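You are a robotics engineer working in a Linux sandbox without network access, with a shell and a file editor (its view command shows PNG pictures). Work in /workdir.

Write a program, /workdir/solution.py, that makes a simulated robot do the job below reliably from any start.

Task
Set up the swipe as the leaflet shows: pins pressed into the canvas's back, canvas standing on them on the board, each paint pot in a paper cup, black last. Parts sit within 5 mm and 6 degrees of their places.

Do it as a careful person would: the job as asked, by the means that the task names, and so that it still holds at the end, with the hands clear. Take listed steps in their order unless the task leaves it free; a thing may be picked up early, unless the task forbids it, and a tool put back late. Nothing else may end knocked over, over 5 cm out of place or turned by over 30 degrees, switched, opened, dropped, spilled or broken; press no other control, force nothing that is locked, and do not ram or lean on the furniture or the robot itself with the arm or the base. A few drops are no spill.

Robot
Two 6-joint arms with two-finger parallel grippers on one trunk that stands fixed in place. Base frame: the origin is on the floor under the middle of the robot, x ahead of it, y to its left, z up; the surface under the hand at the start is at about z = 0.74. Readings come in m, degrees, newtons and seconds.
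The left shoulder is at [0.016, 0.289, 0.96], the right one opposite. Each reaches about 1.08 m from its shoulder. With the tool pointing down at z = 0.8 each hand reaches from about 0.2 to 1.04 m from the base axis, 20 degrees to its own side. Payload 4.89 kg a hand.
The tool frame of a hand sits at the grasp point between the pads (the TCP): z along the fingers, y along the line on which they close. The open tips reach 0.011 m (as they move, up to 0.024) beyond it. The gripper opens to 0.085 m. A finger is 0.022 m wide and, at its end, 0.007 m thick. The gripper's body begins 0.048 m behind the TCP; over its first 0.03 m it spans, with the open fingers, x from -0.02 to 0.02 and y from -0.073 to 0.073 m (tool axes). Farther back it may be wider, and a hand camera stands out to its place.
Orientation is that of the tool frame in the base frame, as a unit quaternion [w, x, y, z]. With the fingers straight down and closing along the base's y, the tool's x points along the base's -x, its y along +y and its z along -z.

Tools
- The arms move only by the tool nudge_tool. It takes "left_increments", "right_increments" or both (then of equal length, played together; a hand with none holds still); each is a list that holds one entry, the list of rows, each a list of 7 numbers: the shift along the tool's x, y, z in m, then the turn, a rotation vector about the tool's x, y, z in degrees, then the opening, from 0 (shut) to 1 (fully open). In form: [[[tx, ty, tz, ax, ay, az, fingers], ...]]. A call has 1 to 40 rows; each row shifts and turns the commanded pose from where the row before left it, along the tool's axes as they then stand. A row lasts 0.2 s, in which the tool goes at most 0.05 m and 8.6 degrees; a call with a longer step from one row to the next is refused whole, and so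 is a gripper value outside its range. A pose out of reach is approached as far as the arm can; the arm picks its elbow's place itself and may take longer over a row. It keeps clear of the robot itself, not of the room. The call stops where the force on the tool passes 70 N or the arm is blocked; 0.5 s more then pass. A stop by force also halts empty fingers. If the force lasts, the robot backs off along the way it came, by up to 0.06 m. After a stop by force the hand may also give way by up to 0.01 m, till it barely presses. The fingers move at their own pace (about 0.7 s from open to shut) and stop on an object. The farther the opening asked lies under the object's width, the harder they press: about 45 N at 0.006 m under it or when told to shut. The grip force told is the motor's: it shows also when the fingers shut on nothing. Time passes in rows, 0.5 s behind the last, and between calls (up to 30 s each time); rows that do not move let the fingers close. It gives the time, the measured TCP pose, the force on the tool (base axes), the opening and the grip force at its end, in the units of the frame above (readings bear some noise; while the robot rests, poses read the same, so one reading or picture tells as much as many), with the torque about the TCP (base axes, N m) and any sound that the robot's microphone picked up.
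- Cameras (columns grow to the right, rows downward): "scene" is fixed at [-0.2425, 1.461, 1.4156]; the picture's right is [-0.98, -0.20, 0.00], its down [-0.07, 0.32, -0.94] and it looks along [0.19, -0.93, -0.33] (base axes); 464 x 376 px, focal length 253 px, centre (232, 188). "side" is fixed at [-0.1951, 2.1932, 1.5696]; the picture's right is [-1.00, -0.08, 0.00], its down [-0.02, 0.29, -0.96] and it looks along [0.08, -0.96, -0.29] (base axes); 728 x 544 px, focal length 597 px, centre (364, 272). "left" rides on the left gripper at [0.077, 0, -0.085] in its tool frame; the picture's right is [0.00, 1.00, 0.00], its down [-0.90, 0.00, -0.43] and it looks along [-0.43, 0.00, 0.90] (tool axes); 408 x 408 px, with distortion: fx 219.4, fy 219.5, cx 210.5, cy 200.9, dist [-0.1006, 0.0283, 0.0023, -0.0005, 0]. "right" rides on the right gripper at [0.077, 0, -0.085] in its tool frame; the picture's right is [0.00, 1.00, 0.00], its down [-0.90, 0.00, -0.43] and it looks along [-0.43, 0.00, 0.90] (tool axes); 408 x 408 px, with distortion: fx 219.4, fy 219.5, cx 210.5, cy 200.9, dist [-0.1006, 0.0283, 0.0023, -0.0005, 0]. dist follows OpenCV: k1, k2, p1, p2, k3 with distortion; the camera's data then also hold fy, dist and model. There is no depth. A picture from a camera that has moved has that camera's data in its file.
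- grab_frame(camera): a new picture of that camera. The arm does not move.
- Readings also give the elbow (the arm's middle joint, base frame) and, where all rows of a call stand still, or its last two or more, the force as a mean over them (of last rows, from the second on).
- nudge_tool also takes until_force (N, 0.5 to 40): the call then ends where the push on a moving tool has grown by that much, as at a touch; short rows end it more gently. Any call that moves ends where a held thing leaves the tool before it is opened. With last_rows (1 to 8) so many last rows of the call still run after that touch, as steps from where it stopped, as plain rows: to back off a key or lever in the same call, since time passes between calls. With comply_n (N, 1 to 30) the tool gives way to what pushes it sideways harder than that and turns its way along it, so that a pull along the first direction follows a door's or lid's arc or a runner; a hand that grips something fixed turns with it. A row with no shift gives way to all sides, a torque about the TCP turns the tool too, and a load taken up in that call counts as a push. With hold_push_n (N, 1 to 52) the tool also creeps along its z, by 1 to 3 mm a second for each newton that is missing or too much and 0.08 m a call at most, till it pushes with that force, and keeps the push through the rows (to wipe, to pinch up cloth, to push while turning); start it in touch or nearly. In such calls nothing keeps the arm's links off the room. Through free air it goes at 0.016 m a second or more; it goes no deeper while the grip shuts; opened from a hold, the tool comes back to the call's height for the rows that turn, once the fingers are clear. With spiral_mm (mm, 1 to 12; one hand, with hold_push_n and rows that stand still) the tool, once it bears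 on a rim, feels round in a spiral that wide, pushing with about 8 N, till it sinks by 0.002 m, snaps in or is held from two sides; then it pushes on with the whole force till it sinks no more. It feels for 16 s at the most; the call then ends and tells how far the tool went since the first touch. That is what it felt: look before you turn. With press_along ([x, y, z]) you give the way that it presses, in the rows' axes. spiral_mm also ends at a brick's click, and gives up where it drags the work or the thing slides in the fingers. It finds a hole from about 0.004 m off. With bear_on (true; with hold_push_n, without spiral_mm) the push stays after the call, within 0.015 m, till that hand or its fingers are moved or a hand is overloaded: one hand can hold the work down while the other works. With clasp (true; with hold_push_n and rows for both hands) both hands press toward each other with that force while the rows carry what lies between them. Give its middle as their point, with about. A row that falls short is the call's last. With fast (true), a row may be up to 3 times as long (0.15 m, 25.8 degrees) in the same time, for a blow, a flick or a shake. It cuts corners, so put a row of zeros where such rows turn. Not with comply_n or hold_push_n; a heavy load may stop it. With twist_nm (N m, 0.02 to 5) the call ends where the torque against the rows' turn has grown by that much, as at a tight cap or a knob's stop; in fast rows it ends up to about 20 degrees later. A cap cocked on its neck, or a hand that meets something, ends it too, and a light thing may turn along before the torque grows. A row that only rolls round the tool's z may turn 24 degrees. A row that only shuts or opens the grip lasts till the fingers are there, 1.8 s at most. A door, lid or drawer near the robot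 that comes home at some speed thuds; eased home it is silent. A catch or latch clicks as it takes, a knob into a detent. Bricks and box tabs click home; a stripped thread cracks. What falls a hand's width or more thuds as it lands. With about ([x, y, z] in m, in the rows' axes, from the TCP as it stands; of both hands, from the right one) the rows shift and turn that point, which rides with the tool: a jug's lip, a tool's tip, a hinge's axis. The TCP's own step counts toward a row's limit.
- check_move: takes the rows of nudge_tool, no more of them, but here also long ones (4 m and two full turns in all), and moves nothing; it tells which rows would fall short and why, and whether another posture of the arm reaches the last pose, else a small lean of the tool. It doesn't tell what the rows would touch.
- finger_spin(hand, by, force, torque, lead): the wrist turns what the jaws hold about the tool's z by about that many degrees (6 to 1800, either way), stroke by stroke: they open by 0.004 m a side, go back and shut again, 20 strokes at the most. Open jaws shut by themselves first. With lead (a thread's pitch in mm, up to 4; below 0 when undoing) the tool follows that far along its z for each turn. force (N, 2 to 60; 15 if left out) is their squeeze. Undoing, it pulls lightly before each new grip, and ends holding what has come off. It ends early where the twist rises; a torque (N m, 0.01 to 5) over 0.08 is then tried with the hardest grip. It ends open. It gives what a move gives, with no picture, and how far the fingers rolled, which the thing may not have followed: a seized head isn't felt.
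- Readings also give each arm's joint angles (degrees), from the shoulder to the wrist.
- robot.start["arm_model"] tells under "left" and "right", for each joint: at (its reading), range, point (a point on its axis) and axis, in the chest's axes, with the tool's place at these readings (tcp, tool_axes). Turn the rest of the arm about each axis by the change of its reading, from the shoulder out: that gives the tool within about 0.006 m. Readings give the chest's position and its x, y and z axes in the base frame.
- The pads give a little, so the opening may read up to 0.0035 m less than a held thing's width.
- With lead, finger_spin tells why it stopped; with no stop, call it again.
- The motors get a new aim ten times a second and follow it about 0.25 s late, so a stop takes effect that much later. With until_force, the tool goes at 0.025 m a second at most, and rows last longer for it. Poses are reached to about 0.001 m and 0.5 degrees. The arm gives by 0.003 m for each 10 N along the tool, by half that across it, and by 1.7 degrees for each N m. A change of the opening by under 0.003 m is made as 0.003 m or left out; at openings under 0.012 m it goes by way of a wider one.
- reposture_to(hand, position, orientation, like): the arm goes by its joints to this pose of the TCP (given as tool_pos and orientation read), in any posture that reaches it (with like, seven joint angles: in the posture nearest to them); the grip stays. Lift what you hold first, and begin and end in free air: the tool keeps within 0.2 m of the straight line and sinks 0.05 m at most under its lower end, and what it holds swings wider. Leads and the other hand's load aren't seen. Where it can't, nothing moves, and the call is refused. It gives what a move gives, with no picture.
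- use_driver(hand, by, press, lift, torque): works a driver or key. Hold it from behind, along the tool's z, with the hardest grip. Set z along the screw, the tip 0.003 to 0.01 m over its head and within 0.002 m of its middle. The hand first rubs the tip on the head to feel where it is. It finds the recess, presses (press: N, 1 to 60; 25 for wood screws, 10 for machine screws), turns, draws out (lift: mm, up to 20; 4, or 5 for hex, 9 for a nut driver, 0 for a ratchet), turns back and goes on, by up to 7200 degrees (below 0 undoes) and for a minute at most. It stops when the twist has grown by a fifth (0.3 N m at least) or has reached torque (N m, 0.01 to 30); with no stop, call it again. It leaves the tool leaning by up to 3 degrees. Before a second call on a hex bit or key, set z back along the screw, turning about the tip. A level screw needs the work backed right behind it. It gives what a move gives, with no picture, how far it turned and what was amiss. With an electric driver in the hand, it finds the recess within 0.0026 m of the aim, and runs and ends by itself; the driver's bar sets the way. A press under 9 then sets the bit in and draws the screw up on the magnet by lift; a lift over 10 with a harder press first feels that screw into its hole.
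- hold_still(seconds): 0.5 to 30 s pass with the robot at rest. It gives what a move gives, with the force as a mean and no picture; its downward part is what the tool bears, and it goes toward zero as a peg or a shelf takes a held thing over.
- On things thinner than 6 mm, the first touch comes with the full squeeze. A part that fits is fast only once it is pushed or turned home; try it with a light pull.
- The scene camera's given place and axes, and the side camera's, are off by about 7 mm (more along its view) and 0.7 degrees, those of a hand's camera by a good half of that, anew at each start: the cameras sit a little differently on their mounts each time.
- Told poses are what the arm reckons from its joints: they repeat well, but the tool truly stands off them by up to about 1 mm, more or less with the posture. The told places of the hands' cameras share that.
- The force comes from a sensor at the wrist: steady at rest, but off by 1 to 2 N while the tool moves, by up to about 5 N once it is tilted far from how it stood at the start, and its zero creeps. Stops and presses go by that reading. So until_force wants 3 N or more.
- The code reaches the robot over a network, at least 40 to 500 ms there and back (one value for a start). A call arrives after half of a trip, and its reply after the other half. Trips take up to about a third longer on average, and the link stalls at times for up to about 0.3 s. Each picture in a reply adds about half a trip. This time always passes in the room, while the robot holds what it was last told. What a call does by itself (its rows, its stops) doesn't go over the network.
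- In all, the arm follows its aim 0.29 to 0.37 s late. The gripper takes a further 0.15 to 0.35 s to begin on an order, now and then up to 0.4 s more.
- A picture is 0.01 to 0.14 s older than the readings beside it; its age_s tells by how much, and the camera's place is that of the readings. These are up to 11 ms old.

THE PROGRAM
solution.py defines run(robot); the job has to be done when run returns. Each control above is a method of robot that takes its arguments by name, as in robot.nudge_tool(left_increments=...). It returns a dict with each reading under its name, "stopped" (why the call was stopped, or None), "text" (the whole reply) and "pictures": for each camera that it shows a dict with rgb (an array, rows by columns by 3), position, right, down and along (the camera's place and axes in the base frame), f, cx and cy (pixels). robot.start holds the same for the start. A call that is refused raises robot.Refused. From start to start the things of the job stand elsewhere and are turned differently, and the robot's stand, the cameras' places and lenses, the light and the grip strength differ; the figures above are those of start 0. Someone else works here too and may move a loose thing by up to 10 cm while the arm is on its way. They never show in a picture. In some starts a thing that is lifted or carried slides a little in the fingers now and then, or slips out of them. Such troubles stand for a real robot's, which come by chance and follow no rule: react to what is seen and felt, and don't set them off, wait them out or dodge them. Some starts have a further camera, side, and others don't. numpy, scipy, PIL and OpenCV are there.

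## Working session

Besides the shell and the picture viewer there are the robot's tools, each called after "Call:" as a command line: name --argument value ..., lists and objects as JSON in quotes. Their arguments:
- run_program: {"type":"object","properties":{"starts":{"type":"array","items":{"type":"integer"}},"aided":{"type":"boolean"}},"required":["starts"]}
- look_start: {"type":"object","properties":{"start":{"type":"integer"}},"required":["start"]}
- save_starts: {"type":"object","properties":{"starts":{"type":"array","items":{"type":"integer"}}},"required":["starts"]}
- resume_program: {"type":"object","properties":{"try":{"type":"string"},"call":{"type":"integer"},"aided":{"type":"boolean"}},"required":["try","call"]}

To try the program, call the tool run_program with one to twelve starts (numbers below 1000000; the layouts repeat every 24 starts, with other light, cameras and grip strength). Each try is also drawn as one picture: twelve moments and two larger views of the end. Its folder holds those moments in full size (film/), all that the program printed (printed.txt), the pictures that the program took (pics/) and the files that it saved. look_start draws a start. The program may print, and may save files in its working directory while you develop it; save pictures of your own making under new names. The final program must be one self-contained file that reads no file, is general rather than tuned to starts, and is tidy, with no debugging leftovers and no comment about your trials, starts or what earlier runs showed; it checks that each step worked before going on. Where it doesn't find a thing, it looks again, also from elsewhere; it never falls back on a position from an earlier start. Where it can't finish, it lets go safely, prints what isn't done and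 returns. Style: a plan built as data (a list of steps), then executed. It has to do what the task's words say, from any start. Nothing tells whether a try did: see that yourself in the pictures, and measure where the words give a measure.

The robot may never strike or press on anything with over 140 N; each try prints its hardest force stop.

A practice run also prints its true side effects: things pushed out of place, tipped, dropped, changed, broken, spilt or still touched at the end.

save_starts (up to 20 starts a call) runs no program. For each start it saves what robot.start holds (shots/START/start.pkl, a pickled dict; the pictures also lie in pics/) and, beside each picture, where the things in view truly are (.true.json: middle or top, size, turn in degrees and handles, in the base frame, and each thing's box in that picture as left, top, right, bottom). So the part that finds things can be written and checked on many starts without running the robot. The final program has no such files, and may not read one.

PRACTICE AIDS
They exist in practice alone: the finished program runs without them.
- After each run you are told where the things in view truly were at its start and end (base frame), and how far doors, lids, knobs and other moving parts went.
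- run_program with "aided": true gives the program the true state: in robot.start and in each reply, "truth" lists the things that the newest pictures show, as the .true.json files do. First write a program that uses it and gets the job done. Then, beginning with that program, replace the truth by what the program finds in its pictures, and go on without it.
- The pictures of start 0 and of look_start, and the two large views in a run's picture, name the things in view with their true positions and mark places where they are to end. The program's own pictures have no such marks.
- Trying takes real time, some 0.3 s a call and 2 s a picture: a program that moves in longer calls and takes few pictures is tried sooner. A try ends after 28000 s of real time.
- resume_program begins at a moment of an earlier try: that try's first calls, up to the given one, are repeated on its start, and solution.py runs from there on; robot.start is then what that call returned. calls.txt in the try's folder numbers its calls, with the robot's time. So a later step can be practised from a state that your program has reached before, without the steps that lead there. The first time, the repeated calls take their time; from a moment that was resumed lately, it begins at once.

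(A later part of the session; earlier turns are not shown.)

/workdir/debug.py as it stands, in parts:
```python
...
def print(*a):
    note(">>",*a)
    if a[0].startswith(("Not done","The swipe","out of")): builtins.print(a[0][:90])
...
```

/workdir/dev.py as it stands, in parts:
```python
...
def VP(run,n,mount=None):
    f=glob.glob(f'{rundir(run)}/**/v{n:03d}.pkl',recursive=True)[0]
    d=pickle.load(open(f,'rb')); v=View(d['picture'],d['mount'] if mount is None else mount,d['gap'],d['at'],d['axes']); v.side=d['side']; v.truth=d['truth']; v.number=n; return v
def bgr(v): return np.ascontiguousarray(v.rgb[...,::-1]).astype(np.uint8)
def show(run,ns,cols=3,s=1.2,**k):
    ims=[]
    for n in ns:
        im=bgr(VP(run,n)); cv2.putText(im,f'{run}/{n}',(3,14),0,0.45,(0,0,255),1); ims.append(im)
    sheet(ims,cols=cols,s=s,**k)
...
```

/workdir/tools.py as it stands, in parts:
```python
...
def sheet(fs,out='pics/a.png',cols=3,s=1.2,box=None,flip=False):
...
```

```bash
cd /workdir && sed -n 331,600p src/g_steps.py; cat src/h_plan.py debug.py mode.py dev.py sumlog.sh seg.sh resume.sh
```

```text
    def release_canvas(self, hand, gap):
        hand.fingers(gap)
        del self.canvas_grip[hand]
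        hand.load = np.zeros((0, 3))

    def canvas_pose(self, hand):
        if hand.gap < hand.opening + 0.004:
            self.release_canvas(hand, 0.05)
            raise Trouble("the canvas has slipped out")
        (at, axes), (offset, turn) = hand.measured(), self.canvas_grip[hand]
        return at + axes @ offset, axes @ turn

    def tool_for_canvas(self, hand, at, axes):
        offset, turn = self.canvas_grip[hand]
        return at - axes @ turn.T @ offset, axes @ turn.T

    def grip_canvas(self, hand, width, at, axes):
        hand.fingers(width - 0.012)
        if abs(hand.gap - width + 0.002) > 0.003:
            hand.fingers(width + 0.025)
            raise Trouble("the fingers missed the canvas")
        self.hold_canvas(hand, at, axes)

    def lift_canvas(self):
        """The left hand takes the canvas by a long bar and holds it out with that bar on the far side."""
        hand, scene = self.use(self.left), self.scene
        frame, style, options = scene.lying, Style(0, 0.005, CANVAS_BAR + 0.015, 0, CANVAS_BAR), []
        middle = at_height(frame, TABLE + CANVAS_BOX[2])
        for bar, half, lean in itertools.product((-1, 1), (0, 180), (-20, -10, 0, 10, 20)):
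            axes, turn = facing(frame[2] + half, lean), rot("z", -90 * bar - frame[2])
            at = grip_place(Thing("bar", at_height(placed(frame, [0, bar * (CANVAS_HALF[1] - CANVAS_BAR / 2)]), CANVAS_BACK - 0.006), UP), style, axes)
            out = HANDOVER + turn @ (at - middle), turn @ axes
            cost = pose_costs(scene.prisms(), hand, at[None], axes[None], style.opening, 0.1)[0]
            cost += pose_costs(scene.prisms(), hand, out[0][None], out[1][None], style.opening, HOVER)[0] + abs(lean) / 20
            options.append((cost, at, axes, out))
        cost, at, axes, out = min(options, key=lambda option: option[0])
        if not np.isfinite(cost):
            raise Trouble("there is no way to take the canvas")
        hand.opening = style.opening
        self.move_over(hand, at + UP * 0.06, axes)
        seen, share = fit_slab(hand.look(), CANVAS_BOX, frame, CANVAS_BACK, 0.003)
        note("   canvas hover", seen - frame, share, cost)
        if share < 0.45 or apart(seen, frame) > 0.004:
            raise Trouble("the canvas is no longer where it was")
        hand.arrive(at + UP * 0.025, axes, 0.001)
        if hand.feel(-UP * 0.025, 5) and hand.measured()[0][2] > at[2] + 0.002:
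            raise Trouble("the fingers met something on their way to the canvas")
        self.grip_canvas(hand, CANVAS_BAR, middle, rot("z", frame[2]))
        scene.lying = None
        hand.shift(UP * 0.02, 0.01)
        hand.travel(*out, HANDOVER[2] - CANVAS_BOX[2] - 0.005, upright=True)

    def edge_grip(self, at, axes, roll):
        """The right hand's pose on the near long edge of the canvas."""
        ahead = axes[:, 1] * np.sign(axes[0, 1])
        normal = axes[:, 2] * np.sign(axes[2, 2]) * roll
        return at + ahead * (CANVAS_BITE - CANVAS_HALF[1] - tip_reach(CANVAS_THICK)), np.column_stack([np.cross(normal, ahead), normal, ahead])

    def grip_edge(self, at, axes, roll):
        """The right hand, from just before the canvas's near edge, slides onto it and shuts."""
        hand, (grip, level) = self.right, self.edge_grip(at, axes, roll)
        ahead = heading(bearing(level[:, 2])) * 0.04
        hand.go(grip - ahead, level)
        hand.arrive(grip - ahead, level, 0.0015)
        if hand.feel(ahead, 5):
            hand.shift(-ahead)
            raise Trouble("the fingers met the canvas's edge")
        self.grip_canvas(hand, CANVAS_THICK, at, axes)

    def hand_canvas_over(self):
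        left, right = self.left, self.right
        at, axes = self.canvas_pose(left)
        grip, level = self.edge_grip(at, axes, 1)
        right.opening = 0.055
        if apart(right.at, grip) > 0.15:
            right.travel(grip + [-0.09, -0.22, 0.1], level, OVERHEAD)
        right.go(grip + [-0.09, 0, 0.05], level)
        seen = fit_box(right.look(), CANVAS_BOX, at, axes, leeway([0.004, 0.002, 0.004], [1, 6, 1], axes), 0.012)
        note("   handover", (seen[0] - at) * 1000, turn_of(seen[1] @ axes.T), seen[2])
        self.grip_edge(*(seen[:2] if seen[2] > 0.5 else (at, axes)), 1)
        self.release_canvas(left, CANVAS_BAR + 0.015)
        left.shift(UP * 0.07, 0.02)
        left.travel(RESTS["left"], facing(0), left.at[2] - 0.03)

    def retake_canvas(self):
        """The right hand takes the canvas that stands on its pins."""
        hand, (at, axes) = self.use(self.right), self.canvas_on_toes(self.scene.standing, rot("x", 180))
        grip, level = self.edge_grip(at, axes, -1)
        hand.opening = 0.05
        self.move_over(hand, grip - heading(bearing(level[:, 2])) * 0.05, level)
        self.grip_edge(at, axes, -1)
        self.scene.standing = None
        hand.shift(UP * 0.015, 0.01)

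    def turn_canvas_over(self):
        rolls = [(TURNOVER, facing(0, 90) @ rot("z", roll)) for roll in (90, 45, 0, -45, -90)]
        self.right.follow([rolls[0], None, *rolls[1:]])

    def canvas_on_toes(self, frame, like):
        """The canvas's pose in a frame on the board, face up and tipped forward onto its far pins, the way round that is like some axes."""
        toe = np.array([0, HOLES[-1, 1] + OUTLINES["pin"][0, 1], -CANVAS_BOX[2] - PIN_BODY])
        tipped = rot("z", frame[2]) @ rot("x", -CANVAS_TILT)
        at = at_height(placed(frame, toe[:2]), SPOT_FLOOR) - tipped @ toe
        return at, max((tipped @ rot(axis, 180) for axis in "xy"), key=lambda flipped: np.trace(flipped.T @ like))

    def tool_over_spots(self):
        return self.tool_for_canvas(self.right, *self.canvas_on_toes(self.scene.board, self.canvas_pose(self.right)[1]))

    def watch_board(self, yaw=0.0):
        if not self.canvas_grip:
            self.use(self.left)
        return self.overlook(self.left, placed(self.scene.board, [0, 0.02]), 0.38, yaw, 4)

    def set_canvas_down(self):
        hand, scene = self.right, self.scene
        at, axes = self.tool_over_spots()
        hand.follow([(at_height(at, max(hand.at[2], at[2] + 0.015)), axes), None, (at + UP * 0.015, axes)], 0.03)
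        for _ in range(4):
            view = self.watch_board()
            if not scene.confirm_board(view):
                hand.shift(UP * 0.04)
                self.find_board(self.left)
                view = self.watch_board()
            at, axes = self.canvas_pose(hand)
            seen = fit_box(view, CANVAS_BOX, at, axes, leeway([0.006, 0.006, 0.0007], [0.5, 0.5, 4], axes), 0.015)
            note("   canvas in hand", (seen[0] - at) * 1000, turn_of(seen[1] @ axes.T), seen[2])
            if seen[2] < 0.5:
                raise Trouble("the canvas is not seen in the fingers")
            self.hold_canvas(hand, *seen[:2])
            at, axes = self.tool_over_spots()
            moved = apart(hand.measured()[0], at) + 0.15 * np.radians(np.linalg.norm(turn_of(axes @ hand.measured()[1].T)))
            hand.arrive(at + UP * 0.012, axes)
            if moved < 0.006:
                break
        hand.feel(-UP * 0.018, 4, 0.002)
        note("   canvas down", (hand.measured()[0] - at) * 1000)
        self.release_canvas(hand, 0.05)
        scene.standing = scene.board.copy()
        hand.shift(-heading(bearing(axes[:, 2])) * 0.05, 0.01)
        hand.shift(UP * 0.1)

    def look_at_canvas(self):
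        """Sees where the canvas is, unless a hand holds it."""
        scene = self.scene
        self.canvas_placed = False
        if self.canvas_grip or scene.standing is None:
            return self.look_at_holes()
        for yaw in (0, -50):
            view = self.watch_board(yaw)
            if not scene.confirm_board(view):
                self.find_board(self.left)
            frame, share = fit_slab(view, CANVAS_BOX, scene.standing, CANVAS_FACE, 0.01)
            note("   standing", frame, scene.board, share)
            if share < 0.55:
                frame = see_slab(view, "pale", CANVAS_BOX, CANVAS_FACE, scene.standing, 0.15)
            if frame is not None:
                scene.standing = np.array([*frame[:2], scene.board[2] + wrap(frame[2] - scene.board[2], 180)])
                self.canvas_placed = apart(placed(scene.standing, HOLES), placed(scene.board, HOLES)).max() < 0.004
                return
        scene.standing = None
        raise Trouble("the canvas is not seen on the board")

    def stand_canvas(self):
        scene = self.scene
        if not self.canvas_grip and scene.standing is not None:
            self.retake_canvas()
        if not self.canvas_grip:
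            self.search(self.left, self.take_in_left, lambda: scene.lying is not None)
            if scene.lying is None:
                raise Trouble("the canvas is not found")
            self.lift_canvas()
        if self.left in self.canvas_grip:
            self.hand_canvas_over()
        if self.canvas_pose(self.right)[1][2, 2] > 0:
            self.turn_canvas_over()
        self.set_canvas_down()

    # ------------------------------------------------------------ cups and pots

    def look_at_well(self, k):
        """Looks at the rack till it is plain what a well holds."""
        scene = self.scene
        for yaw, lean in ((0, 8), (50, 8), (-50, 8)):
            well = scene.home("cup", k).at
            hand = self.hand_near(well)
            view = self.overlook(hand, well, 0.3, yaw, lean)
            if k in scene.note_rack(view):
                scene.note_cups_and_pots(view, well, 0.2)
                return
            if not scene.confirm_board(view):
                self.find_board(hand)
        raise Trouble("it can't be seen what the well holds")

    def fill_well(self, kind, k, colour=""):
        """Puts a cup into a well, or the pot of a colour into the cup there."""
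        scene = self.scene
        colours = [colour for colour, state in zip(LEAFLET_ORDER, scene.wells) if state != "pot"]
        if scene.wells[k] == "unknown":
            return
        self.search(self.right, self.take_in_right, lambda: len(scene.stock("cup")) >= scene.wells.count("empty")
                    and all(scene.stock("pot", colour) for colour in colours))
        self.reviewed = False
        self.fetch(scene.stock(kind, colour), scene.home(kind, k))
        hand = self.holder
        for _ in range(3):
            at, axes = self.placing(scene.home(kind, k))
            if not scene.confirm_board(self.carry(at + UP * RISES[kind], axes)):
                self.find_board(hand)
                continue
            if angle_between(self.in_hand().axis, -UP) > 5:
                continue
            at, axes = self.placing(scene.home(kind, k))
            hand.arrive(at + UP * 0.065, axes, 0.001)
            hand.feel(-UP * (0.067 if kind == "cup" else 0.075), 4)
            note("   down", (hand.measured()[0] - at) * 1000)
            if hand.measured()[0][2] < at[2] + 0.005:
                scene.wells[k] = "unknown"
                return self.let_go()
        raise Trouble(f"the {kind} doesn't go into its place")

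    # ------------------------------------------------------------ at the end, and after a trouble

    def review(self):
        """Looks the whole set-up over once more."""
        self.use(self.left)
        self.look_at_canvas()
        unseen = set(range(len(WELLS))) - set(self.scene.note_rack(self.overlook(self.left, self.scene.home("cup", 2).at, 0.36, 0, 8)))
        for k in unseen:
            self.look_at_well(k)
        self.reviewed = True

    def put_aside(self):
        """Leaves the held thing in a free place, as it rests best, or else as it is held."""
        hand, thing = self.holder, self.in_hand()
        spots = free_spots(self.scene, thing, thing.at)
        for spot in spots:
            if np.isfinite(placings(self.scene, Grasp(hand, self.style, *hand.measured(), 0), thing, resting(thing, spot))[2].min()):
                return self.lay_down(resting(thing, spot))
        self.carry(spots[0] + UP * 0.1, hand.axes)
        hand.feel(-UP * 0.1, 4)
        self.lost.append(spots[0])
        return self.let_go()

    def recover(self):
        """Leaves the hands clear of the table, and empty but for the canvas."""
        for _ in range(3):
            try:
                if self.held:
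                    self.check_hold()
                    self.put_aside()
                for hand in self.hands:
                    if hand not in self.canvas_grip and hand.at[2] < OVERHEAD:
                        hand.shift(UP * HOVER, 0.015)
                return
            except Trouble as trouble:
                print(f"Getting clear: {trouble}")

    def clear_hands(self):
        for hand in self.hands:
            self.rest(hand)

    def hands_clear(self):
        return all(np.linalg.norm(hand.at - RESTS[hand.side]) < 0.02 for hand in self.hands)


# ---------------------------------------------------------------- the plan

@dataclass
class Step:
    """What is to be so, the actions that do it and then look at the result, and the test whether it is so."""
    name: str
    actions: list
    done: object
    tries: int = 8


def make_plan(job):
    scene = job.scene
    plan = [Step(f"{hand.side} camera tuned on the board", [partial(job.tune_camera, hand)], partial(job.tuned.count, hand), 3)
            for hand in (job.right, job.left)]
    plan += [Step(f"pin {n} pressed into the canvas", [job.press_pin, job.look_at_holes], lambda n=n: scene.holes.count("pin") >= n)
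             for n in range(1, len(HOLES) + 1)]
    plan += [Step("canvas standing on the board", [job.stand_canvas, job.look_at_canvas], lambda: job.canvas_placed)]
    plan += [Step(f"cup {k + 1} in the rack", [partial(job.fill_well, "cup", k), partial(job.look_at_well, k)],
                  lambda k=k: scene.wells[k] in ("cup", "pot")) for k in range(len(WELLS))]
    plan += [Step(f"{colour} pot in its cup", [partial(job.fill_well, "pot", k, colour), partial(job.look_at_well, k)],
                  lambda k=k: scene.wells[k] == "pot") for k, colour in enumerate(LEAFLET_ORDER)]
    return plan + [Step("set-up looked over", [job.review], lambda: job.reviewed), Step("hands clear", [job.clear_hands], job.hands_clear)]


def run(robot):
    job = Job(robot)
    plan, tries = make_plan(job), Counter()
    while step := next((step for step in plan if not step.done()), None):
        if tries[step.name] == step.tries:
            print("Not done:", "; ".join(step.name for step in plan if not step.done()))
            return
        tries[step.name] += 1
        checkpoint(job, step)
        for action in step.actions:
            try:
                action()
            except Trouble as trouble:
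                print(f"{step.name}: {trouble}")
                job.recover()
    print("The swipe is set up.")


import pickle, builtins, time as _time, os as _os, base64 as _b64
np.set_printoptions(precision=4,suppress=True,linewidth=200,legacy='1.25')
_log=open('log.txt','w',buffering=1)
def note(*a): builtins.print(*a,file=_log)
def print(*a):
    note(">>",*a)
    if a[0].startswith(("Not done","The swipe","out of")): builtins.print(a[0][:90])
_calls=[0]; _t0=_time.time(); RESUME=None; SKIP=None; DEADLINE=1e18
_drop=[]
class _Counting:
    def __init__(self,robot): self._r=robot; self.start=robot.start; self.Refused=robot.Refused
    def __getattr__(self,name):
        f=getattr(self._r,name)
        def call(**k):
            _calls[0]+=1
            if _drop and name=='nudge_tool':
                rows=[v for n,v in k.items() if n.endswith('increments')][0][0]
                n=min(_drop.pop(),len(rows)-4); note('   DROP at row',n,'of',len(rows))
                rows[n:]=[r[:6]+[min(r[6]+0.2,1)] for r in rows[n:]]
            return f(**k)
        return call
class _Late(Exception): pass
def trace(h):
    if _time.time()>DEADLINE: raise _Late()
    p,R=h.measured(); L=h.reply
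    extra=[l for l in L['text'].split('\n') if not l.startswith(('left','right','chest','time_s','truth','stopped')) and l.strip()]
    note(f"  . #{_calls[0]} {L['time_s']:.1f} {h.side[0]} {p} e{np.round((p-h.at)*1000,1)} F{h.force} g{h.gap} {h.squeeze} {(L['stopped'] or '')[:50]}",*[e[:150] for e in extra])
_n=[0]
def truth_note(view,thing,seen):
    ts=[t for t in (view.truth or []) if thing.kind in t['name'] and thing.colour in t['name']]
    if ts:
        ref=lambda x: x.at+x.axis*{'pin':0.022,'cup':0.0275,'pot':0.038}[x.kind]
        t=min(ts,key=lambda t:np.linalg.norm(ref(thing)-t['centre']))
        note('   TRUTH',thing.kind,'prior-true',np.round((ref(thing)-t['centre'])@view.tool_axes*1000,1),'tilt',round(angle_between(thing.axis,-UP)),t.get('tilt'),
             *(['seen-true',np.round((ref(seen)-t['centre'])@view.tool_axes*1000,1),round(angle_between(seen.axis,-UP))] if seen else ['gone',t['centre']]))
def _saved_look(self):
    r=self.robot.grab_frame(camera=self.side); pic=r['pictures'][self.side]; _n[0]+=1
    v=View(pic,self.mount,self.gap,*self.measured())
    pickle.dump(dict(picture=pic,mount=self.mount.copy(),gap=v.gap,at=v.tool_at,axes=v.tool_axes,side=self.side,truth=r.get('truth')),open(f'v{_n[0]:03d}.pkl','wb'))
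    note(f'  look v{_n[0]:03d} {self.side}')
    v.number=_n[0]; v.truth=r.get('truth')
    return v
Hand.look=_saved_look
def checkpoint(job,step):
    note(f'== STEP {step.name} #{_calls[0]} real {_time.time()-_t0:.0f} cpu {_time.process_time():.0f}')
    sc=dict(vars(job.scene)); sc['loose']=[vars(t) for t in sc['loose']]
    st=dict(calls=_calls[0],n=_n[0],scene=sc,tuned=[h.side for h in job.tuned],extra=dict(canvas_placed=job.canvas_placed,lost=job.lost),grip={h.side:g for h,g in job.canvas_grip.items()},
            hands=[{k:({a:b for a,b in v.items() if a not in('pictures','truth','arm_model')} if k=='reply' else v) for k,v in vars(h).items() if k!='robot'} for h in job.hands])
    pickle.dump(st,open(f's{_calls[0]:03d}.pkl','wb'))
_init=Job.__init__
def _job_init(self,robot):
    robot=_Counting(robot)
    if RESUME:
        st=pickle.loads(_b64.b64decode(RESUME)); robot.start=st['hands'][0]['reply']
    _init(self,robot)
    note('cwd',_os.getcwd())
    if RESUME:
        _calls[0]=st['calls']; _n[0]=st['n']
        for h,d in zip(self.hands,st['hands']): vars(h).update(d)
        by={h.side:h for h in self.hands}
        vars(self.scene).update(st['scene']); self.scene.loose=[Thing(**t) for t in st['scene']['loose']]
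        vars(self).update(st['extra']); self.tuned+=[by[s] for s in st['tuned']]; self.canvas_grip.update({by[s]:g for s,g in st['grip'].items()})
Job.__init__=_job_init
_plan=make_plan
def make_plan(job):
    plan=_plan(job)
    return [s for s in plan if not (SKIP and SKIP(job,s.name))]
_run=run
def run(robot):
    try: _run(robot)
    except _Late: print('out of real time')

_STARTS=[0.5488,0.5822,0.6467,0.5281,0.5869,0.6192,0.5441,0.5509,0.7038,0.5317,0.7072,0.556,0.6152,0.6411,0.6572,0.548,0.6126,0.5714,0.5331,0.5133,0.6522,0.5353,0.5335,0.522]
def which(job):
    x=round(job.left.robot.start['left_tool_pos'][0],4)
    return _STARTS.index(x) if x in _STARTS else -1
DEADLINE=1798377038
def SKIP(job,name):
    w=which(job)
    if w in (8,10,13,14,20): return 'cup' in name or 'looked' in name
    return 'pin' in name or 'canvas' in name or 'looked' in name
def drops(job):
    sc=job.scene; hand=job.use(job.right); rng=np.random.default_rng(which(job))
    job.search(hand,job.take_in_right,lambda:len(sc.stock('cup'))>=5 and all(sc.stock('pot',c) for c in LEAFLET_ORDER))
    things=list(sc.loose); rng.shuffle(things)
    for i,thing in enumerate(things):
        try:
            near=min([t for t in sc.loose if (t.kind,t.colour)==(thing.kind,thing.colour)],key=lambda t:apart(t.at,thing.at))
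            goal=sc.home(thing.kind,i%5)
            job.fetch([near],goal); hand=job.holder
            at,axes=job.placing(goal); start=hand.at.copy()
            _drop.append(int(rng.integers(3,13)))
            try: job.move_over(hand,at+UP*0.08,axes)
            except Trouble as t: note('>>',t)
            job.forget_held(); hand.play([],still=8)
            v=job.overlook(hand,(start+at)/2,0.45,0,4)
            ts=[t for t in v.truth if thing.kind in t['name'] and thing.colour in t['name']]
            note('DROPPED',thing.kind,thing.colour,start[:2],[(t['centre'],t['tilt']) for t in ts])
            ts=[t for t in ts if all(apart(t['centre'],o.at)>0.01 for o in sc.loose+seen_)]
            if ts:
                c=np.array(ts[0]['centre']); seen_.append(Thing('cup',c,-UP))
                for d,yaw in ((0.34,0),(0.4,-50),(0.25,30)): job.overlook(hand,c,d,yaw,4)
        except (Trouble,ValueError) as t:
            note('>>',t); job.recover()
seen_=[]
_plan2=make_plan
def make_plan(job):
    plan=_plan2(job)
    if which(job) in (17,18): return plan[:2]+[Step('drops',[lambda:drops(job)],lambda:False,1)]
    return plan
import glob,json,pickle,time,os
exec(''.join(open(f).read() for f in sorted(glob.glob('/workdir/src/*.py'))))
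from tools import sheet,load,pics,truth
np.set_printoptions(precision=4,suppress=True,linewidth=200)
def trace(h): pass
def rundir(run): return glob.glob(f"/workdir/runs/{run:03d}_*" if isinstance(run,int) else f"/workdir/runs/{run}")[0]
def VP(run,n,mount=None):
    f=glob.glob(f'{rundir(run)}/**/v{n:03d}.pkl',recursive=True)[0]
    d=pickle.load(open(f,'rb')); v=View(d['picture'],d['mount'] if mount is None else mount,d['gap'],d['at'],d['axes']); v.side=d['side']; v.truth=d['truth']; v.number=n; return v
def bgr(v): return np.ascontiguousarray(v.rgb[...,::-1]).astype(np.uint8)
def show(run,ns,cols=3,s=1.2,**k):
    ims=[]
    for n in ns:
        im=bgr(VP(run,n)); cv2.putText(im,f'{run}/{n}',(3,14),0,0.45,(0,0,255),1); ims.append(im)
    sheet(ims,cols=cols,s=s,**k)
def note(*a): pass
def draw(v,things,im=None,s=3,col=(0,255,0)):
    if im is None: im=cv2.resize(bgr(v),None,fx=s,fy=s,interpolation=cv2.INTER_CUBIC)
    for t in things:
        pts=round_edges(OUTLINES[t.kind],t.at,turn_onto(UP,t.axis),v.eye)[0] if isinstance(t,Thing) else np.asarray(t)
        for p in (v.pixels(pts)+0.5)*s-0.5: cv2.circle(im,(int(round(p[0])),int(round(p[1]))),1,col,-1)
    return im
def crop(v,t,half=0.035,size=160,things=None):
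    c=v.pixels(t.middle if isinstance(t,Thing) else t); r=half/v.grain(t.middle if isinstance(t,Thing) else t); z=size/2/r
    M=np.array([[z,0,size/2-z*c[0]],[0,z,size/2-z*c[1]]]); im=cv2.warpAffine(bgr(v),M,(size,size),flags=cv2.INTER_CUBIC)
    for x in (things if things is not None else [t]):
        pts=round_edges(OUTLINES[x.kind],x.at,turn_onto(UP,x.axis),v.eye)[0] if isinstance(x,Thing) else np.asarray(x).reshape(-1,3)
        for p in v.pixels(pts)@M[:,:2].T+M[:,2]: cv2.circle(im,(int(round(p[0])),int(round(p[1]))),1,(0,0,255),-1)
    return im
def VS(n,side):
    st=pickle.load(open(f'/workdir/shots/{n}/start.pkl','rb')); w,x,y,z=st[side+'_orientation']
    return View(st['pictures'][side],np.zeros(6),0.085,np.array(st[side+'_tool_pos']),Rotation.from_quat([x,y,z,w]).as_matrix())
for s in "$@"; do echo "--- $s"; grep -E '^(>>|==)' runs/$s/log.txt | sed -E 's/ pressed into the canvas//; s/ in (the rack|its cup)//; s/ real.*//; s/== STEP //; s/the commanded pose.*//; s/Not done: (.{30}).*/Not done: \1/' | grep -v camera | awk '{ if ($1==">>") {sub(/^>> [^:]*: /,""); printf " [%s]", substr($0,1,75)} else printf "%s%s", (NR>1?" | ":""), $0} END {print ""}'; done
# usage: sh seg.sh run from to
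awk -v a=$2 -v b=$3 '/^  \. #/{n=substr($2,2)+0} /^== STEP/{match($0,/#[0-9]+/); n=substr($0,RSTART+1,RLENGTH-1)+0} n>=a && n<=b' runs/$1/log.txt | sed -E 's/ +/ /g; s/\[ /[/g; s/ \]/]/g; s/stopped in row ([0-9]+) \([a-z]+ hand\):/@\1/; s/; the commanded pose.*//' | cut -c1-${4:-150}
# usage: sh resume.sh runs/NNN_startK CALL [extra]
cd /workdir; f=$(printf "%s/s%03d.pkl" $1 $2); (echo "RESUME='$(base64 -w0 $f)'"; cat ${3:-/dev/null}) > /tmp/res.py; sh build.sh /tmp/res.py
```

```bash
cd /workdir && sh sumlog.sh 019_start10 019_start13 019_start14 019_start20; grep -nE 'plan |^      ' runs/019_start10/log.txt | cut -c1-200 | head -40
```

```text
--- 019_start10
pin 1 #20 | pin 2 #39 | pin 3 #54 | pin 4 #71 [the fingers missed the pin] | pin 4 #82 [the fingers missed the pin] | pin 4 #93 [the fingers missed the pin] | pin 4 #105 [the fingers missed the pin] | pin 4 #116 [the fingers missed the pin] | pin 4 #127 [the fingers missed the pin] | pin 4 #138 [the fingers missed the pin] | pin 4 #149 [the fingers missed the pin] [pin 4; canvas standing on the ]
--- 019_start13
pin 1 #20 | pin 2 #41 | pin 3 #59 | pin 4 #87 [the fingers missed the pin] | pin 4 #98 [the fingers missed the pin] | pin 4 #109 [the fingers missed the pin] | pin 4 #119 [the fingers missed the pin] | pin 4 #130 [the fingers missed the pin] | pin 4 #141 [the fingers missed the pin] | pin 4 #152 [the pin is no longer where it was] | pin 4 #159 [the pin is no longer where it was] [pin 4; canvas standing on the ]
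--- 019_start14
pin 1 #20 [the fingers missed the pin] | pin 1 #33 | pin 1 #63 [there is no room to put the pin down] | pin 1 #106 [the fingers missed the pin] | pin 1 #117 | pin 2 #132 [the fingers missed the pin] | pin 2 #142 [the pin is no longer where it was] | pin 2 #146 [the fingers missed the pin] | pin 2 #157 | pin 3 #186 [the fingers missed the pin] | pin 3 #197 [the fingers missed the pin] | pin 3 #208 [the fingers missed the pin] | pin 3 #218 [the fingers missed the pin] | pin 3 #228 [the fingers missed the pin] | pin 3 #239 [the fingers missed the pin] | pin 3 #249 [the fingers missed the pin] | pin 3 #259 [the fingers missed the pin] [pin 3; pin 4 pressed into the ]
--- 019_start20
pin 1 #20 [the fingers met something on their way to the pin] | pin 1 #32 | pin 2 #47 | pin 3 #77 | pin 4 #131 [there is no way to take the pin] | pin 4 #135 [the pin is no longer where it was] | pin 4 #139 [there is no way to take the pin] | pin 4 #143 [there is no way to take the pin] | pin 4 #147 [there is no way to take the pin] | pin 4 #151 [there is no way to take the pin] | pin 4 #155 [there is no way to take the pin] | pin 4 #159 [there is no way to take the pin] [pin 4; canvas standing on the ]
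40:   plan pin  [1.0335 0.3477 0.7502] [ 0.604  -0.7922  0.0872] 0.84
41:      ('left', 0.038, 3.5, 50) None
65:   plan pin  [0.8111 0.4525 0.7502] [0.4102 0.9078 0.0872] 0.89
66:      ('left', 0.038, 3.7, 50) None
89:   plan pin  [0.6541 0.3625 0.7502] [0.9657 0.2447 0.0872] 0.85
90:      ('right', 0.038, 5.0, 50) None
115:   plan pin  [0.9117 0.2882 0.7502] [0.8687 0.4876 0.0872] 0.85
116:      None (8.6, 'left', (65, 78, 90, 102, 115), array([0.671 , 0.3647, 0.7502]))
132:   plan pin  [0.9094 0.287  0.7502] [0.8748 0.4766 0.0872] 0.85
133:      None (8.7, 'left', (65, 78, 90, 102, 115), array([0.6712, 0.3647, 0.7502]))
149:   plan pin  [0.9037 0.2878 0.7502] [0.8826 0.4619 0.0872] 0.84
150:      None (8.6, 'left', (65, 78, 90, 102, 115), array([0.6715, 0.3647, 0.7502]))
167:   plan pin  [0.9005 0.2872 0.7502] [0.8854 0.4565 0.0872] 0.83
168:      None (8.7, 'left', (65, 78, 90, 102, 115), array([0.6716, 0.3646, 0.7502]))
184:   plan pin  [0.8974 0.2868 0.7502] [0.8927 0.4422 0.0872] 0.84
185:      None (8.7, 'left', (65, 78, 90, 102, 115), array([0.6718, 0.3646, 0.7502]))
201:   plan pin  [0.8933 0.2889 0.7502] [0.9301 0.3569 0.0872] 0.84
202:      None (8.7, 'left', (65, 78, 90, 102, 115), array([0.6548, 0.3571, 0.7502]))
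218:   plan pin  [0.885  0.2876 0.7502] [0.9318 0.3524 0.0872] 0.84
219:      None (8.8, 'left', (65, 78, 90, 102, 115), array([0.6549, 0.3572, 0.7502]))
235:   plan pin  [0.8828 0.2873 0.7502] [0.9335 0.3479 0.0872] 0.84
236:      None (8.9, 'left', (65, 78, 90, 102, 115), array([0.6549, 0.3573, 0.7502]))
```

```bash
cd /workdir && sh seg.sh 019_start10 71 93; cat > /tmp/a.py <<'E'
from dev import *
import re
L=open('runs/019_start10/log.txt').read().split('== STEP')
ns=[int(x) for x in re.findall(r'look v(\d+)',L[6])]
print(ns)
show('019_start10',ns[:3],s=1.3)
E
python3 - < /tmp/a.py
```

```text
== STEP pin 4 pressed into the canvas #71 real 298 cpu 12
 . #72 200.6 l [0.94 0.2886 0.8854] e[1.4 0.1 1.5] F[0.4 0.4 0.3] g0.0853 0.1 
 look v024 left
 plan pin [0.9117 0.2882 0.7502] [0.8687 0.4876 0.0872] 0.85
 None (8.6, 'left', (65, 78, 90, 102, 115), array([0.671 , 0.3647, 0.7502]))
 . #74 207.1 l [0.9254 0.3095 0.8228] e[1.2 0.2 1.3] F[1.2 1.5 0.8] g0.0421 0.1 
 look v025 left
 hover pin [-0.409 0.174 0.] 0.1576512498482966 0.9
 . #76 208.6 l [0.9239 0.3091 0.8218] e[1.4 -0.3 1.7] F[0.3 1. 0.4] g0.0421 0.0 
 . #77 211.6 l [0.9239 0.3091 0.7824] e[1.4 -0.3 2.3] F[0.8 0.8 0.8] g0.0421 0.1 
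 . #78 213.1 l [0.924 0.3092 0.7826] e[1.5 -0.2 2.5] F[0.9 1. 1.] g0.0239 0.2 
 . #79 214.7 l [0.924 0.3092 0.7826] e[1.5 -0.2 2.5] F[0.9 1.2 0.8] g0.0424 0.0 
>> pin 4 pressed into the canvas: the fingers missed the pin
 . #80 216.4 l [0.9239 0.3092 0.8218] e[1.4 -0.2 1.7] F[1.3 0.5 0.3] g0.0424 0.1 
 . #81 223.8 l [0.8905 0.2059 0.9718] e[1.6 -0.4 1.7] F[-0.1 0.9 -0.7] g0.0853 0.0 
 look v026 left
 holes [0.8835 0.2271 -0.6669] ['pin', 'empty', 'pin', 'pin'] [(array([0.9101, 0.2871]), 0.76)]
== STEP pin 4 pressed into the canvas #82 real 334 cpu 14
 . #83 228.8 l [0.9385 0.2869 0.8853] e[1.6 -0.2 1.4] F[0.1 0.7 0.] g0.0853 0.0 
 look v027 left
 plan pin [0.9094 0.287 0.7502] [0.8748 0.4766 0.0872] 0.85
 None (8.7, 'left', (65, 78, 90, 102, 115), array([0.6712, 0.3647, 0.7502]))
 . #85 235.0 l [0.9236 0.3084 0.8234] e[1.5 0.4 1.9] F[1.6 1.4 1.1] g0.0424 0.2 
 look v028 left
 hover pin [-0.2159 0.7955 0.] 0.26251872994537806 0.86
 . #87 236.5 l [0.9217 0.309 0.8214] e[1.5 0.5 1.9] F[1.4 0.8 0.8] g0.0424 0.0 
 . #88 239.5 l [0.9214 0.3093 0.7817] e[1.2 0.8 2.2] F[1.1 2. 0.6] g0.0424 0.1 
 . #89 240.9 l [0.9214 0.3093 0.7818] e[1.2 0.8 2.3] F[0.8 2. 0.2] g0.0244 0.0 
 . #90 242.2 l [0.9214 0.3093 0.7818] e[1.2 0.8 2.3] F[0.9 1.9 0.3] g0.0424 0.0 
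>> pin 4 pressed into the canvas: the fingers missed the pin
 . #91 244.0 l [0.9218 0.309 0.8215] e[1.6 0.5 2.] F[1.1 1. 0.1] g0.0424 0.0 
 . #92 251.4 l [0.8906 0.2068 0.9718] e[1.6 0.2 1.7] F[0.5 0.5 -0.9] g0.0853 0.1 
 look v029 left
 holes [0.8835 0.2271 -0.6661] ['pin', 'empty', 'pin', 'pin'] [(array([0.904 , 0.2884]), 0.78)]
== STEP pin 4 pressed into the canvas #93 real 368 cpu 16
[24, 25, 26]
```

View /workdir/pics/a.png

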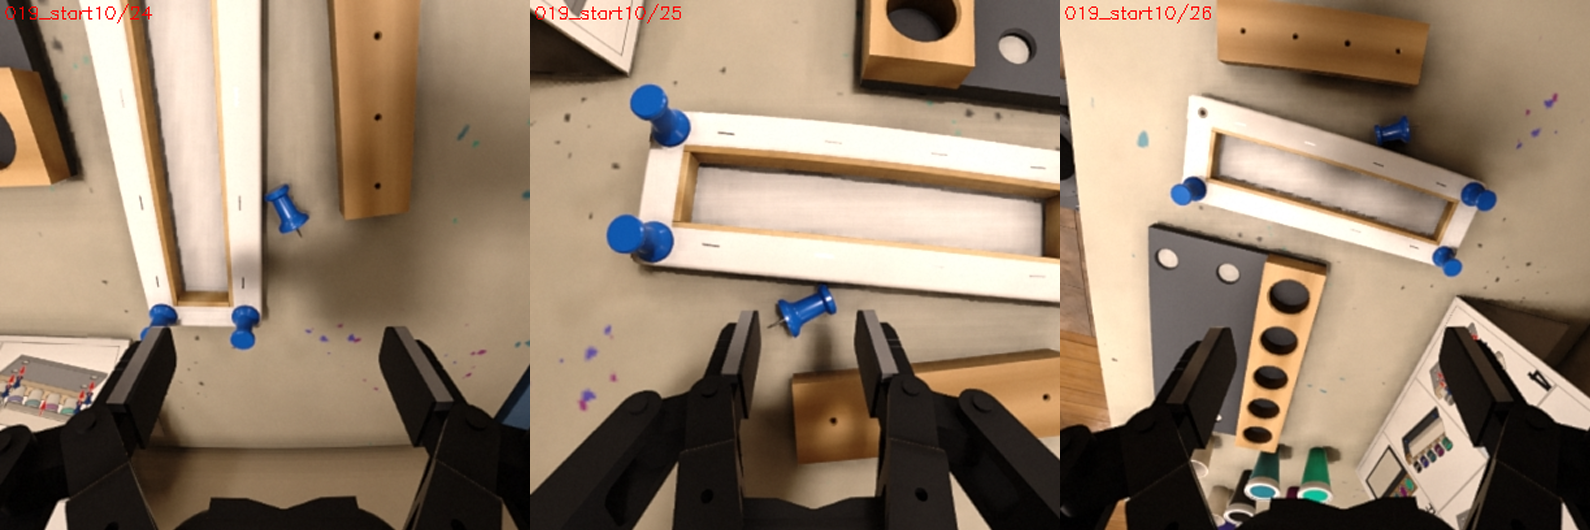

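```bash
cd /workdir && grep -E 'plan |^      |pressed |TRUTH.*gone|^>>|^==' runs/019_start20/log.txt | cut -c1-170 | head -44; sh seg.sh 019_start20 112 131 | grep -v '^ *tight'
```

```text
== STEP right camera tuned on the board #0 real 0 cpu 1
== STEP left camera tuned on the board #11 real 47 cpu 3
== STEP pin 1 pressed into the canvas #20 real 82 cpu 5
   plan pin  [0.7607 0.474  0.7502] [-0.2792  0.9563  0.0872] 0.89
      ('left', 0.038, 3.9, 50) None
>> pin 1 pressed into the canvas: the fingers met something on their way to the pin
== STEP pin 1 pressed into the canvas #32 real 122 cpu 9
   plan pin  [0.7604 0.4741 0.7502] [-0.2728  0.9581  0.0872] 0.88
      ('left', 0.038, 3.9, 50) None
   pressed True [ -0.6311   0.6288 -13.9432] 114.4 stopped in row 3 (left hand): it sank and bears again, or is held from two sides; the commanded pose is now the measure
== STEP pin 2 pressed into the canvas #47 real 181 cpu 11
   plan pin  [1.0988 0.2715 0.7502] [-0.9754 -0.2024  0.0872] 0.87
      None (9.5, 'left', (-40, -20, 20, 40), array([0.9839, 0.5029, 0.7502]))
   plan pin  [0.9825 0.5033 0.7502] [ 0.3603 -0.9287  0.0872] 0.92
      ('left', 0.038, 3.6, 50) None
   pressed True [ -0.8441  -1.0628 -14.2226] 197.9 stopped in row 3 (left hand): it sank and bears again, or is held from two sides; the commanded pose is now the measure
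== STEP pin 3 pressed into the canvas #77 real 308 cpu 14
   plan pin  [1.0716 0.411  0.7502] [ 0.1315 -0.9875  0.0872] 0.9
      None (8.5, 'left', (-40, -20, 20, 40), array([0.9826, 0.502 , 0.7502]))
   plan pin  [0.9927 0.5064 0.7502] [-0.0266 -0.9958  0.0872] 0.9
      None (6.9, 'left', (-40, -20, 20, 40), array([0.8889, 0.498 , 0.7502]))
   plan pin  [0.8846 0.4888 0.7502] [0.9892 0.1175 0.0872] 0.89
      None (4.5, 'left', (0,), array([0.8728, 0.5053, 0.7502]))
   plan pin  [0.874  0.5074 0.7502] [-0.0226 -0.9959  0.0872] 0.91
      ('left', 0.038, 3.4, 50) None
   pressed True [  0.5379  -1.0051 -14.4847] 326.6 stopped in row 3 (left hand): it sank and bears again, or is held from two sides; the commanded pose is now the measure
== STEP pin 4 pressed into the canvas #131 real 495 cpu 18
   plan pin  [0.8144 0.3188 0.7502] [-0.0017  0.9962  0.0872] 0.83
      None None
>> pin 4 pressed into the canvas: there is no way to take the pin
== STEP pin 4 pressed into the canvas #135 real 510 cpu 20
>> pin 4 pressed into the canvas: the pin is no longer where it was
== STEP pin 4 pressed into the canvas #139 real 522 cpu 21
   plan pin  [0.8144 0.319  0.7502] [0.0023 0.9962 0.0872] 0.83
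      None None
>> pin 4 pressed into the canvas: there is no way to take the pin
== STEP pin 4 pressed into the canvas #143 real 537 cpu 23
   plan pin  [0.8145 0.319  0.7502] [0.0002 0.9962 0.0872] 0.83
      None None
>> pin 4 pressed into the canvas: there is no way to take the pin
== STEP pin 4 pressed into the canvas #147 real 551 cpu 25
   plan pin  [0.8146 0.3191 0.7502] [-0.0025  0.9962  0.0872] 0.82
      None None
>> pin 4 pressed into the canvas: there is no way to take the pin
 . #113 291.8 l [0.8728 0.4993 0.7895] e[-0.5 0.2 -0.5] F[-0.7 0.4 -0.9] g0.0198 42.1 
 . #114 294.1 l [0.8733 0.499 0.7734] e[-0. -0.1 11.3] F[-0.2 -0.2 1.] g0.0198 41.8 @8 the force on the too
 . #115 295.5 l [0.8733 0.499 0.7735] e[0. 0. 0.1] F[0. -0.2 0.] g0.0312 0.1 
 . #116 297.4 l [0.8731 0.4992 0.8131] e[-0.2 0.2 -0.3] F[0.5 0.4 -0.6] g0.0312 0.0 
 . #117 302.8 l [0.8999 0.5048 0.8876] e[0.6 -0.1 0.1] F[-1.2 0.9 0.4] g0.0851 0.1 
 look v035 left
 plan pin [0.874 0.5074 0.7502] [-0.0226 -0.9959 0.0872] 0.91
 ('left', 0.038, 3.4, 50) None
 . #119 309.9 l [0.8743 0.5146 0.8057] e[0.1 -0. 0.4] F[-1.2 3. 3.8] g0.038 0.0 
 look v036 left
 hover pin [-0.5587 -0.4107 0.] 0.44383627907433254 0.9
 . #121 313.1 l [0.8741 0.515 0.7653] e[-0.1 0.4 -0.] F[-0.9 2.8 3.9] g0.038 0.0 
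 . #122 315.3 l [0.8741 0.515 0.7654] e[-0.1 0.4 0.1] F[-0.9 2.7 4.3] g0.0198 42.4 
 . #123 320.5 l [0.7117 0.2116 0.8248] e[-0. -0.3 0.1] F[1.6 -0.8 -4.] g0.0198 42.0 
 look v037 left
 loose [0.46 -0.1603 -1.432] [0.1779 -4.4514 -0.1239] 0.71
 TRUTH pin prior-true [0.9 -0.1 0.3] tilt 0 1 seen-true [0.6 -0.3 -0.] 0
 hole [0.7061 0.2268 0.762] [0.7064 0.2268 0.793]
 . #125 322.4 l [0.7115 0.2115 0.8153] e[0.1 -0.4 0.2] F[1.1 -0.7 -3.3] g0.0198 41.8 
 . #126 326.6 l [0.7119 0.2106 0.7977] e[0.5 -1.3 -17.4] F[1. 0.3 -1.6] g0.0198 42.1 @3 it sank and bears ag the left tool went since the first touch:
 pressed True [0.5379 -1.0051 -14.4847] 326.6 @3 it sank and bears again, or is held from two sides
 . #127 328.1 l [0.7119 0.2106 0.7977] e[0. 0. 0.] F[1.7 -0.3 -3.7] g0.0304 0.1 
 . #128 330.1 l [0.7124 0.2106 0.8375] e[0.5 0. -0.2] F[1.2 -0.4 -4.4] g0.0304 0.1 
 . #129 338.9 l [0.8509 0.2445 0.9695] e[0.8 0.2 -0.6] F[0.1 0.1 -0.2] g0.0847 0.0 
 . #130 340.3 l [0.8508 0.2445 0.9695] e[0.7 0.2 -0.6] F[-0.1 0.2 -0.3] g0.0847 0.0 
 look v038 left
 holes [0.8443 0.2648 0.395] ['pin', 'empty', 'pin', 'pin'] [(array([0.8327, 0.3882]), 0.74), (array([0.8135, 0.3601]), 0.69), (array([0.8147, 0.3211]
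== STEP pin 4 pressed into the canvas #131 real 495 cpu 18
```

```bash
cd /workdir && cat > /tmp/a.py <<'E'
from dev import *
import re
ims=[]
for run,ns in (('019_start20',(38,39,40)),):
    for n in ns: ims.append(bgr(VP(run,n)))
for run,k in (('019_start13',6),('019_start14',3),('019_start14',14)):
    L=open(f'runs/{run}/log.txt').read().split('== STEP')
    ns=[int(x) for x in re.findall(r'look v(\d+)',L[k])]; print(ns)
    ims.append(bgr(VP(run,ns[-3])))
sheet(ims,cols=3,s=1.2)
E
python3 - < /tmp/a.py
```

```text
[27, 28, 29]
[10, 11, 12, 13]
[63, 64, 65]
```

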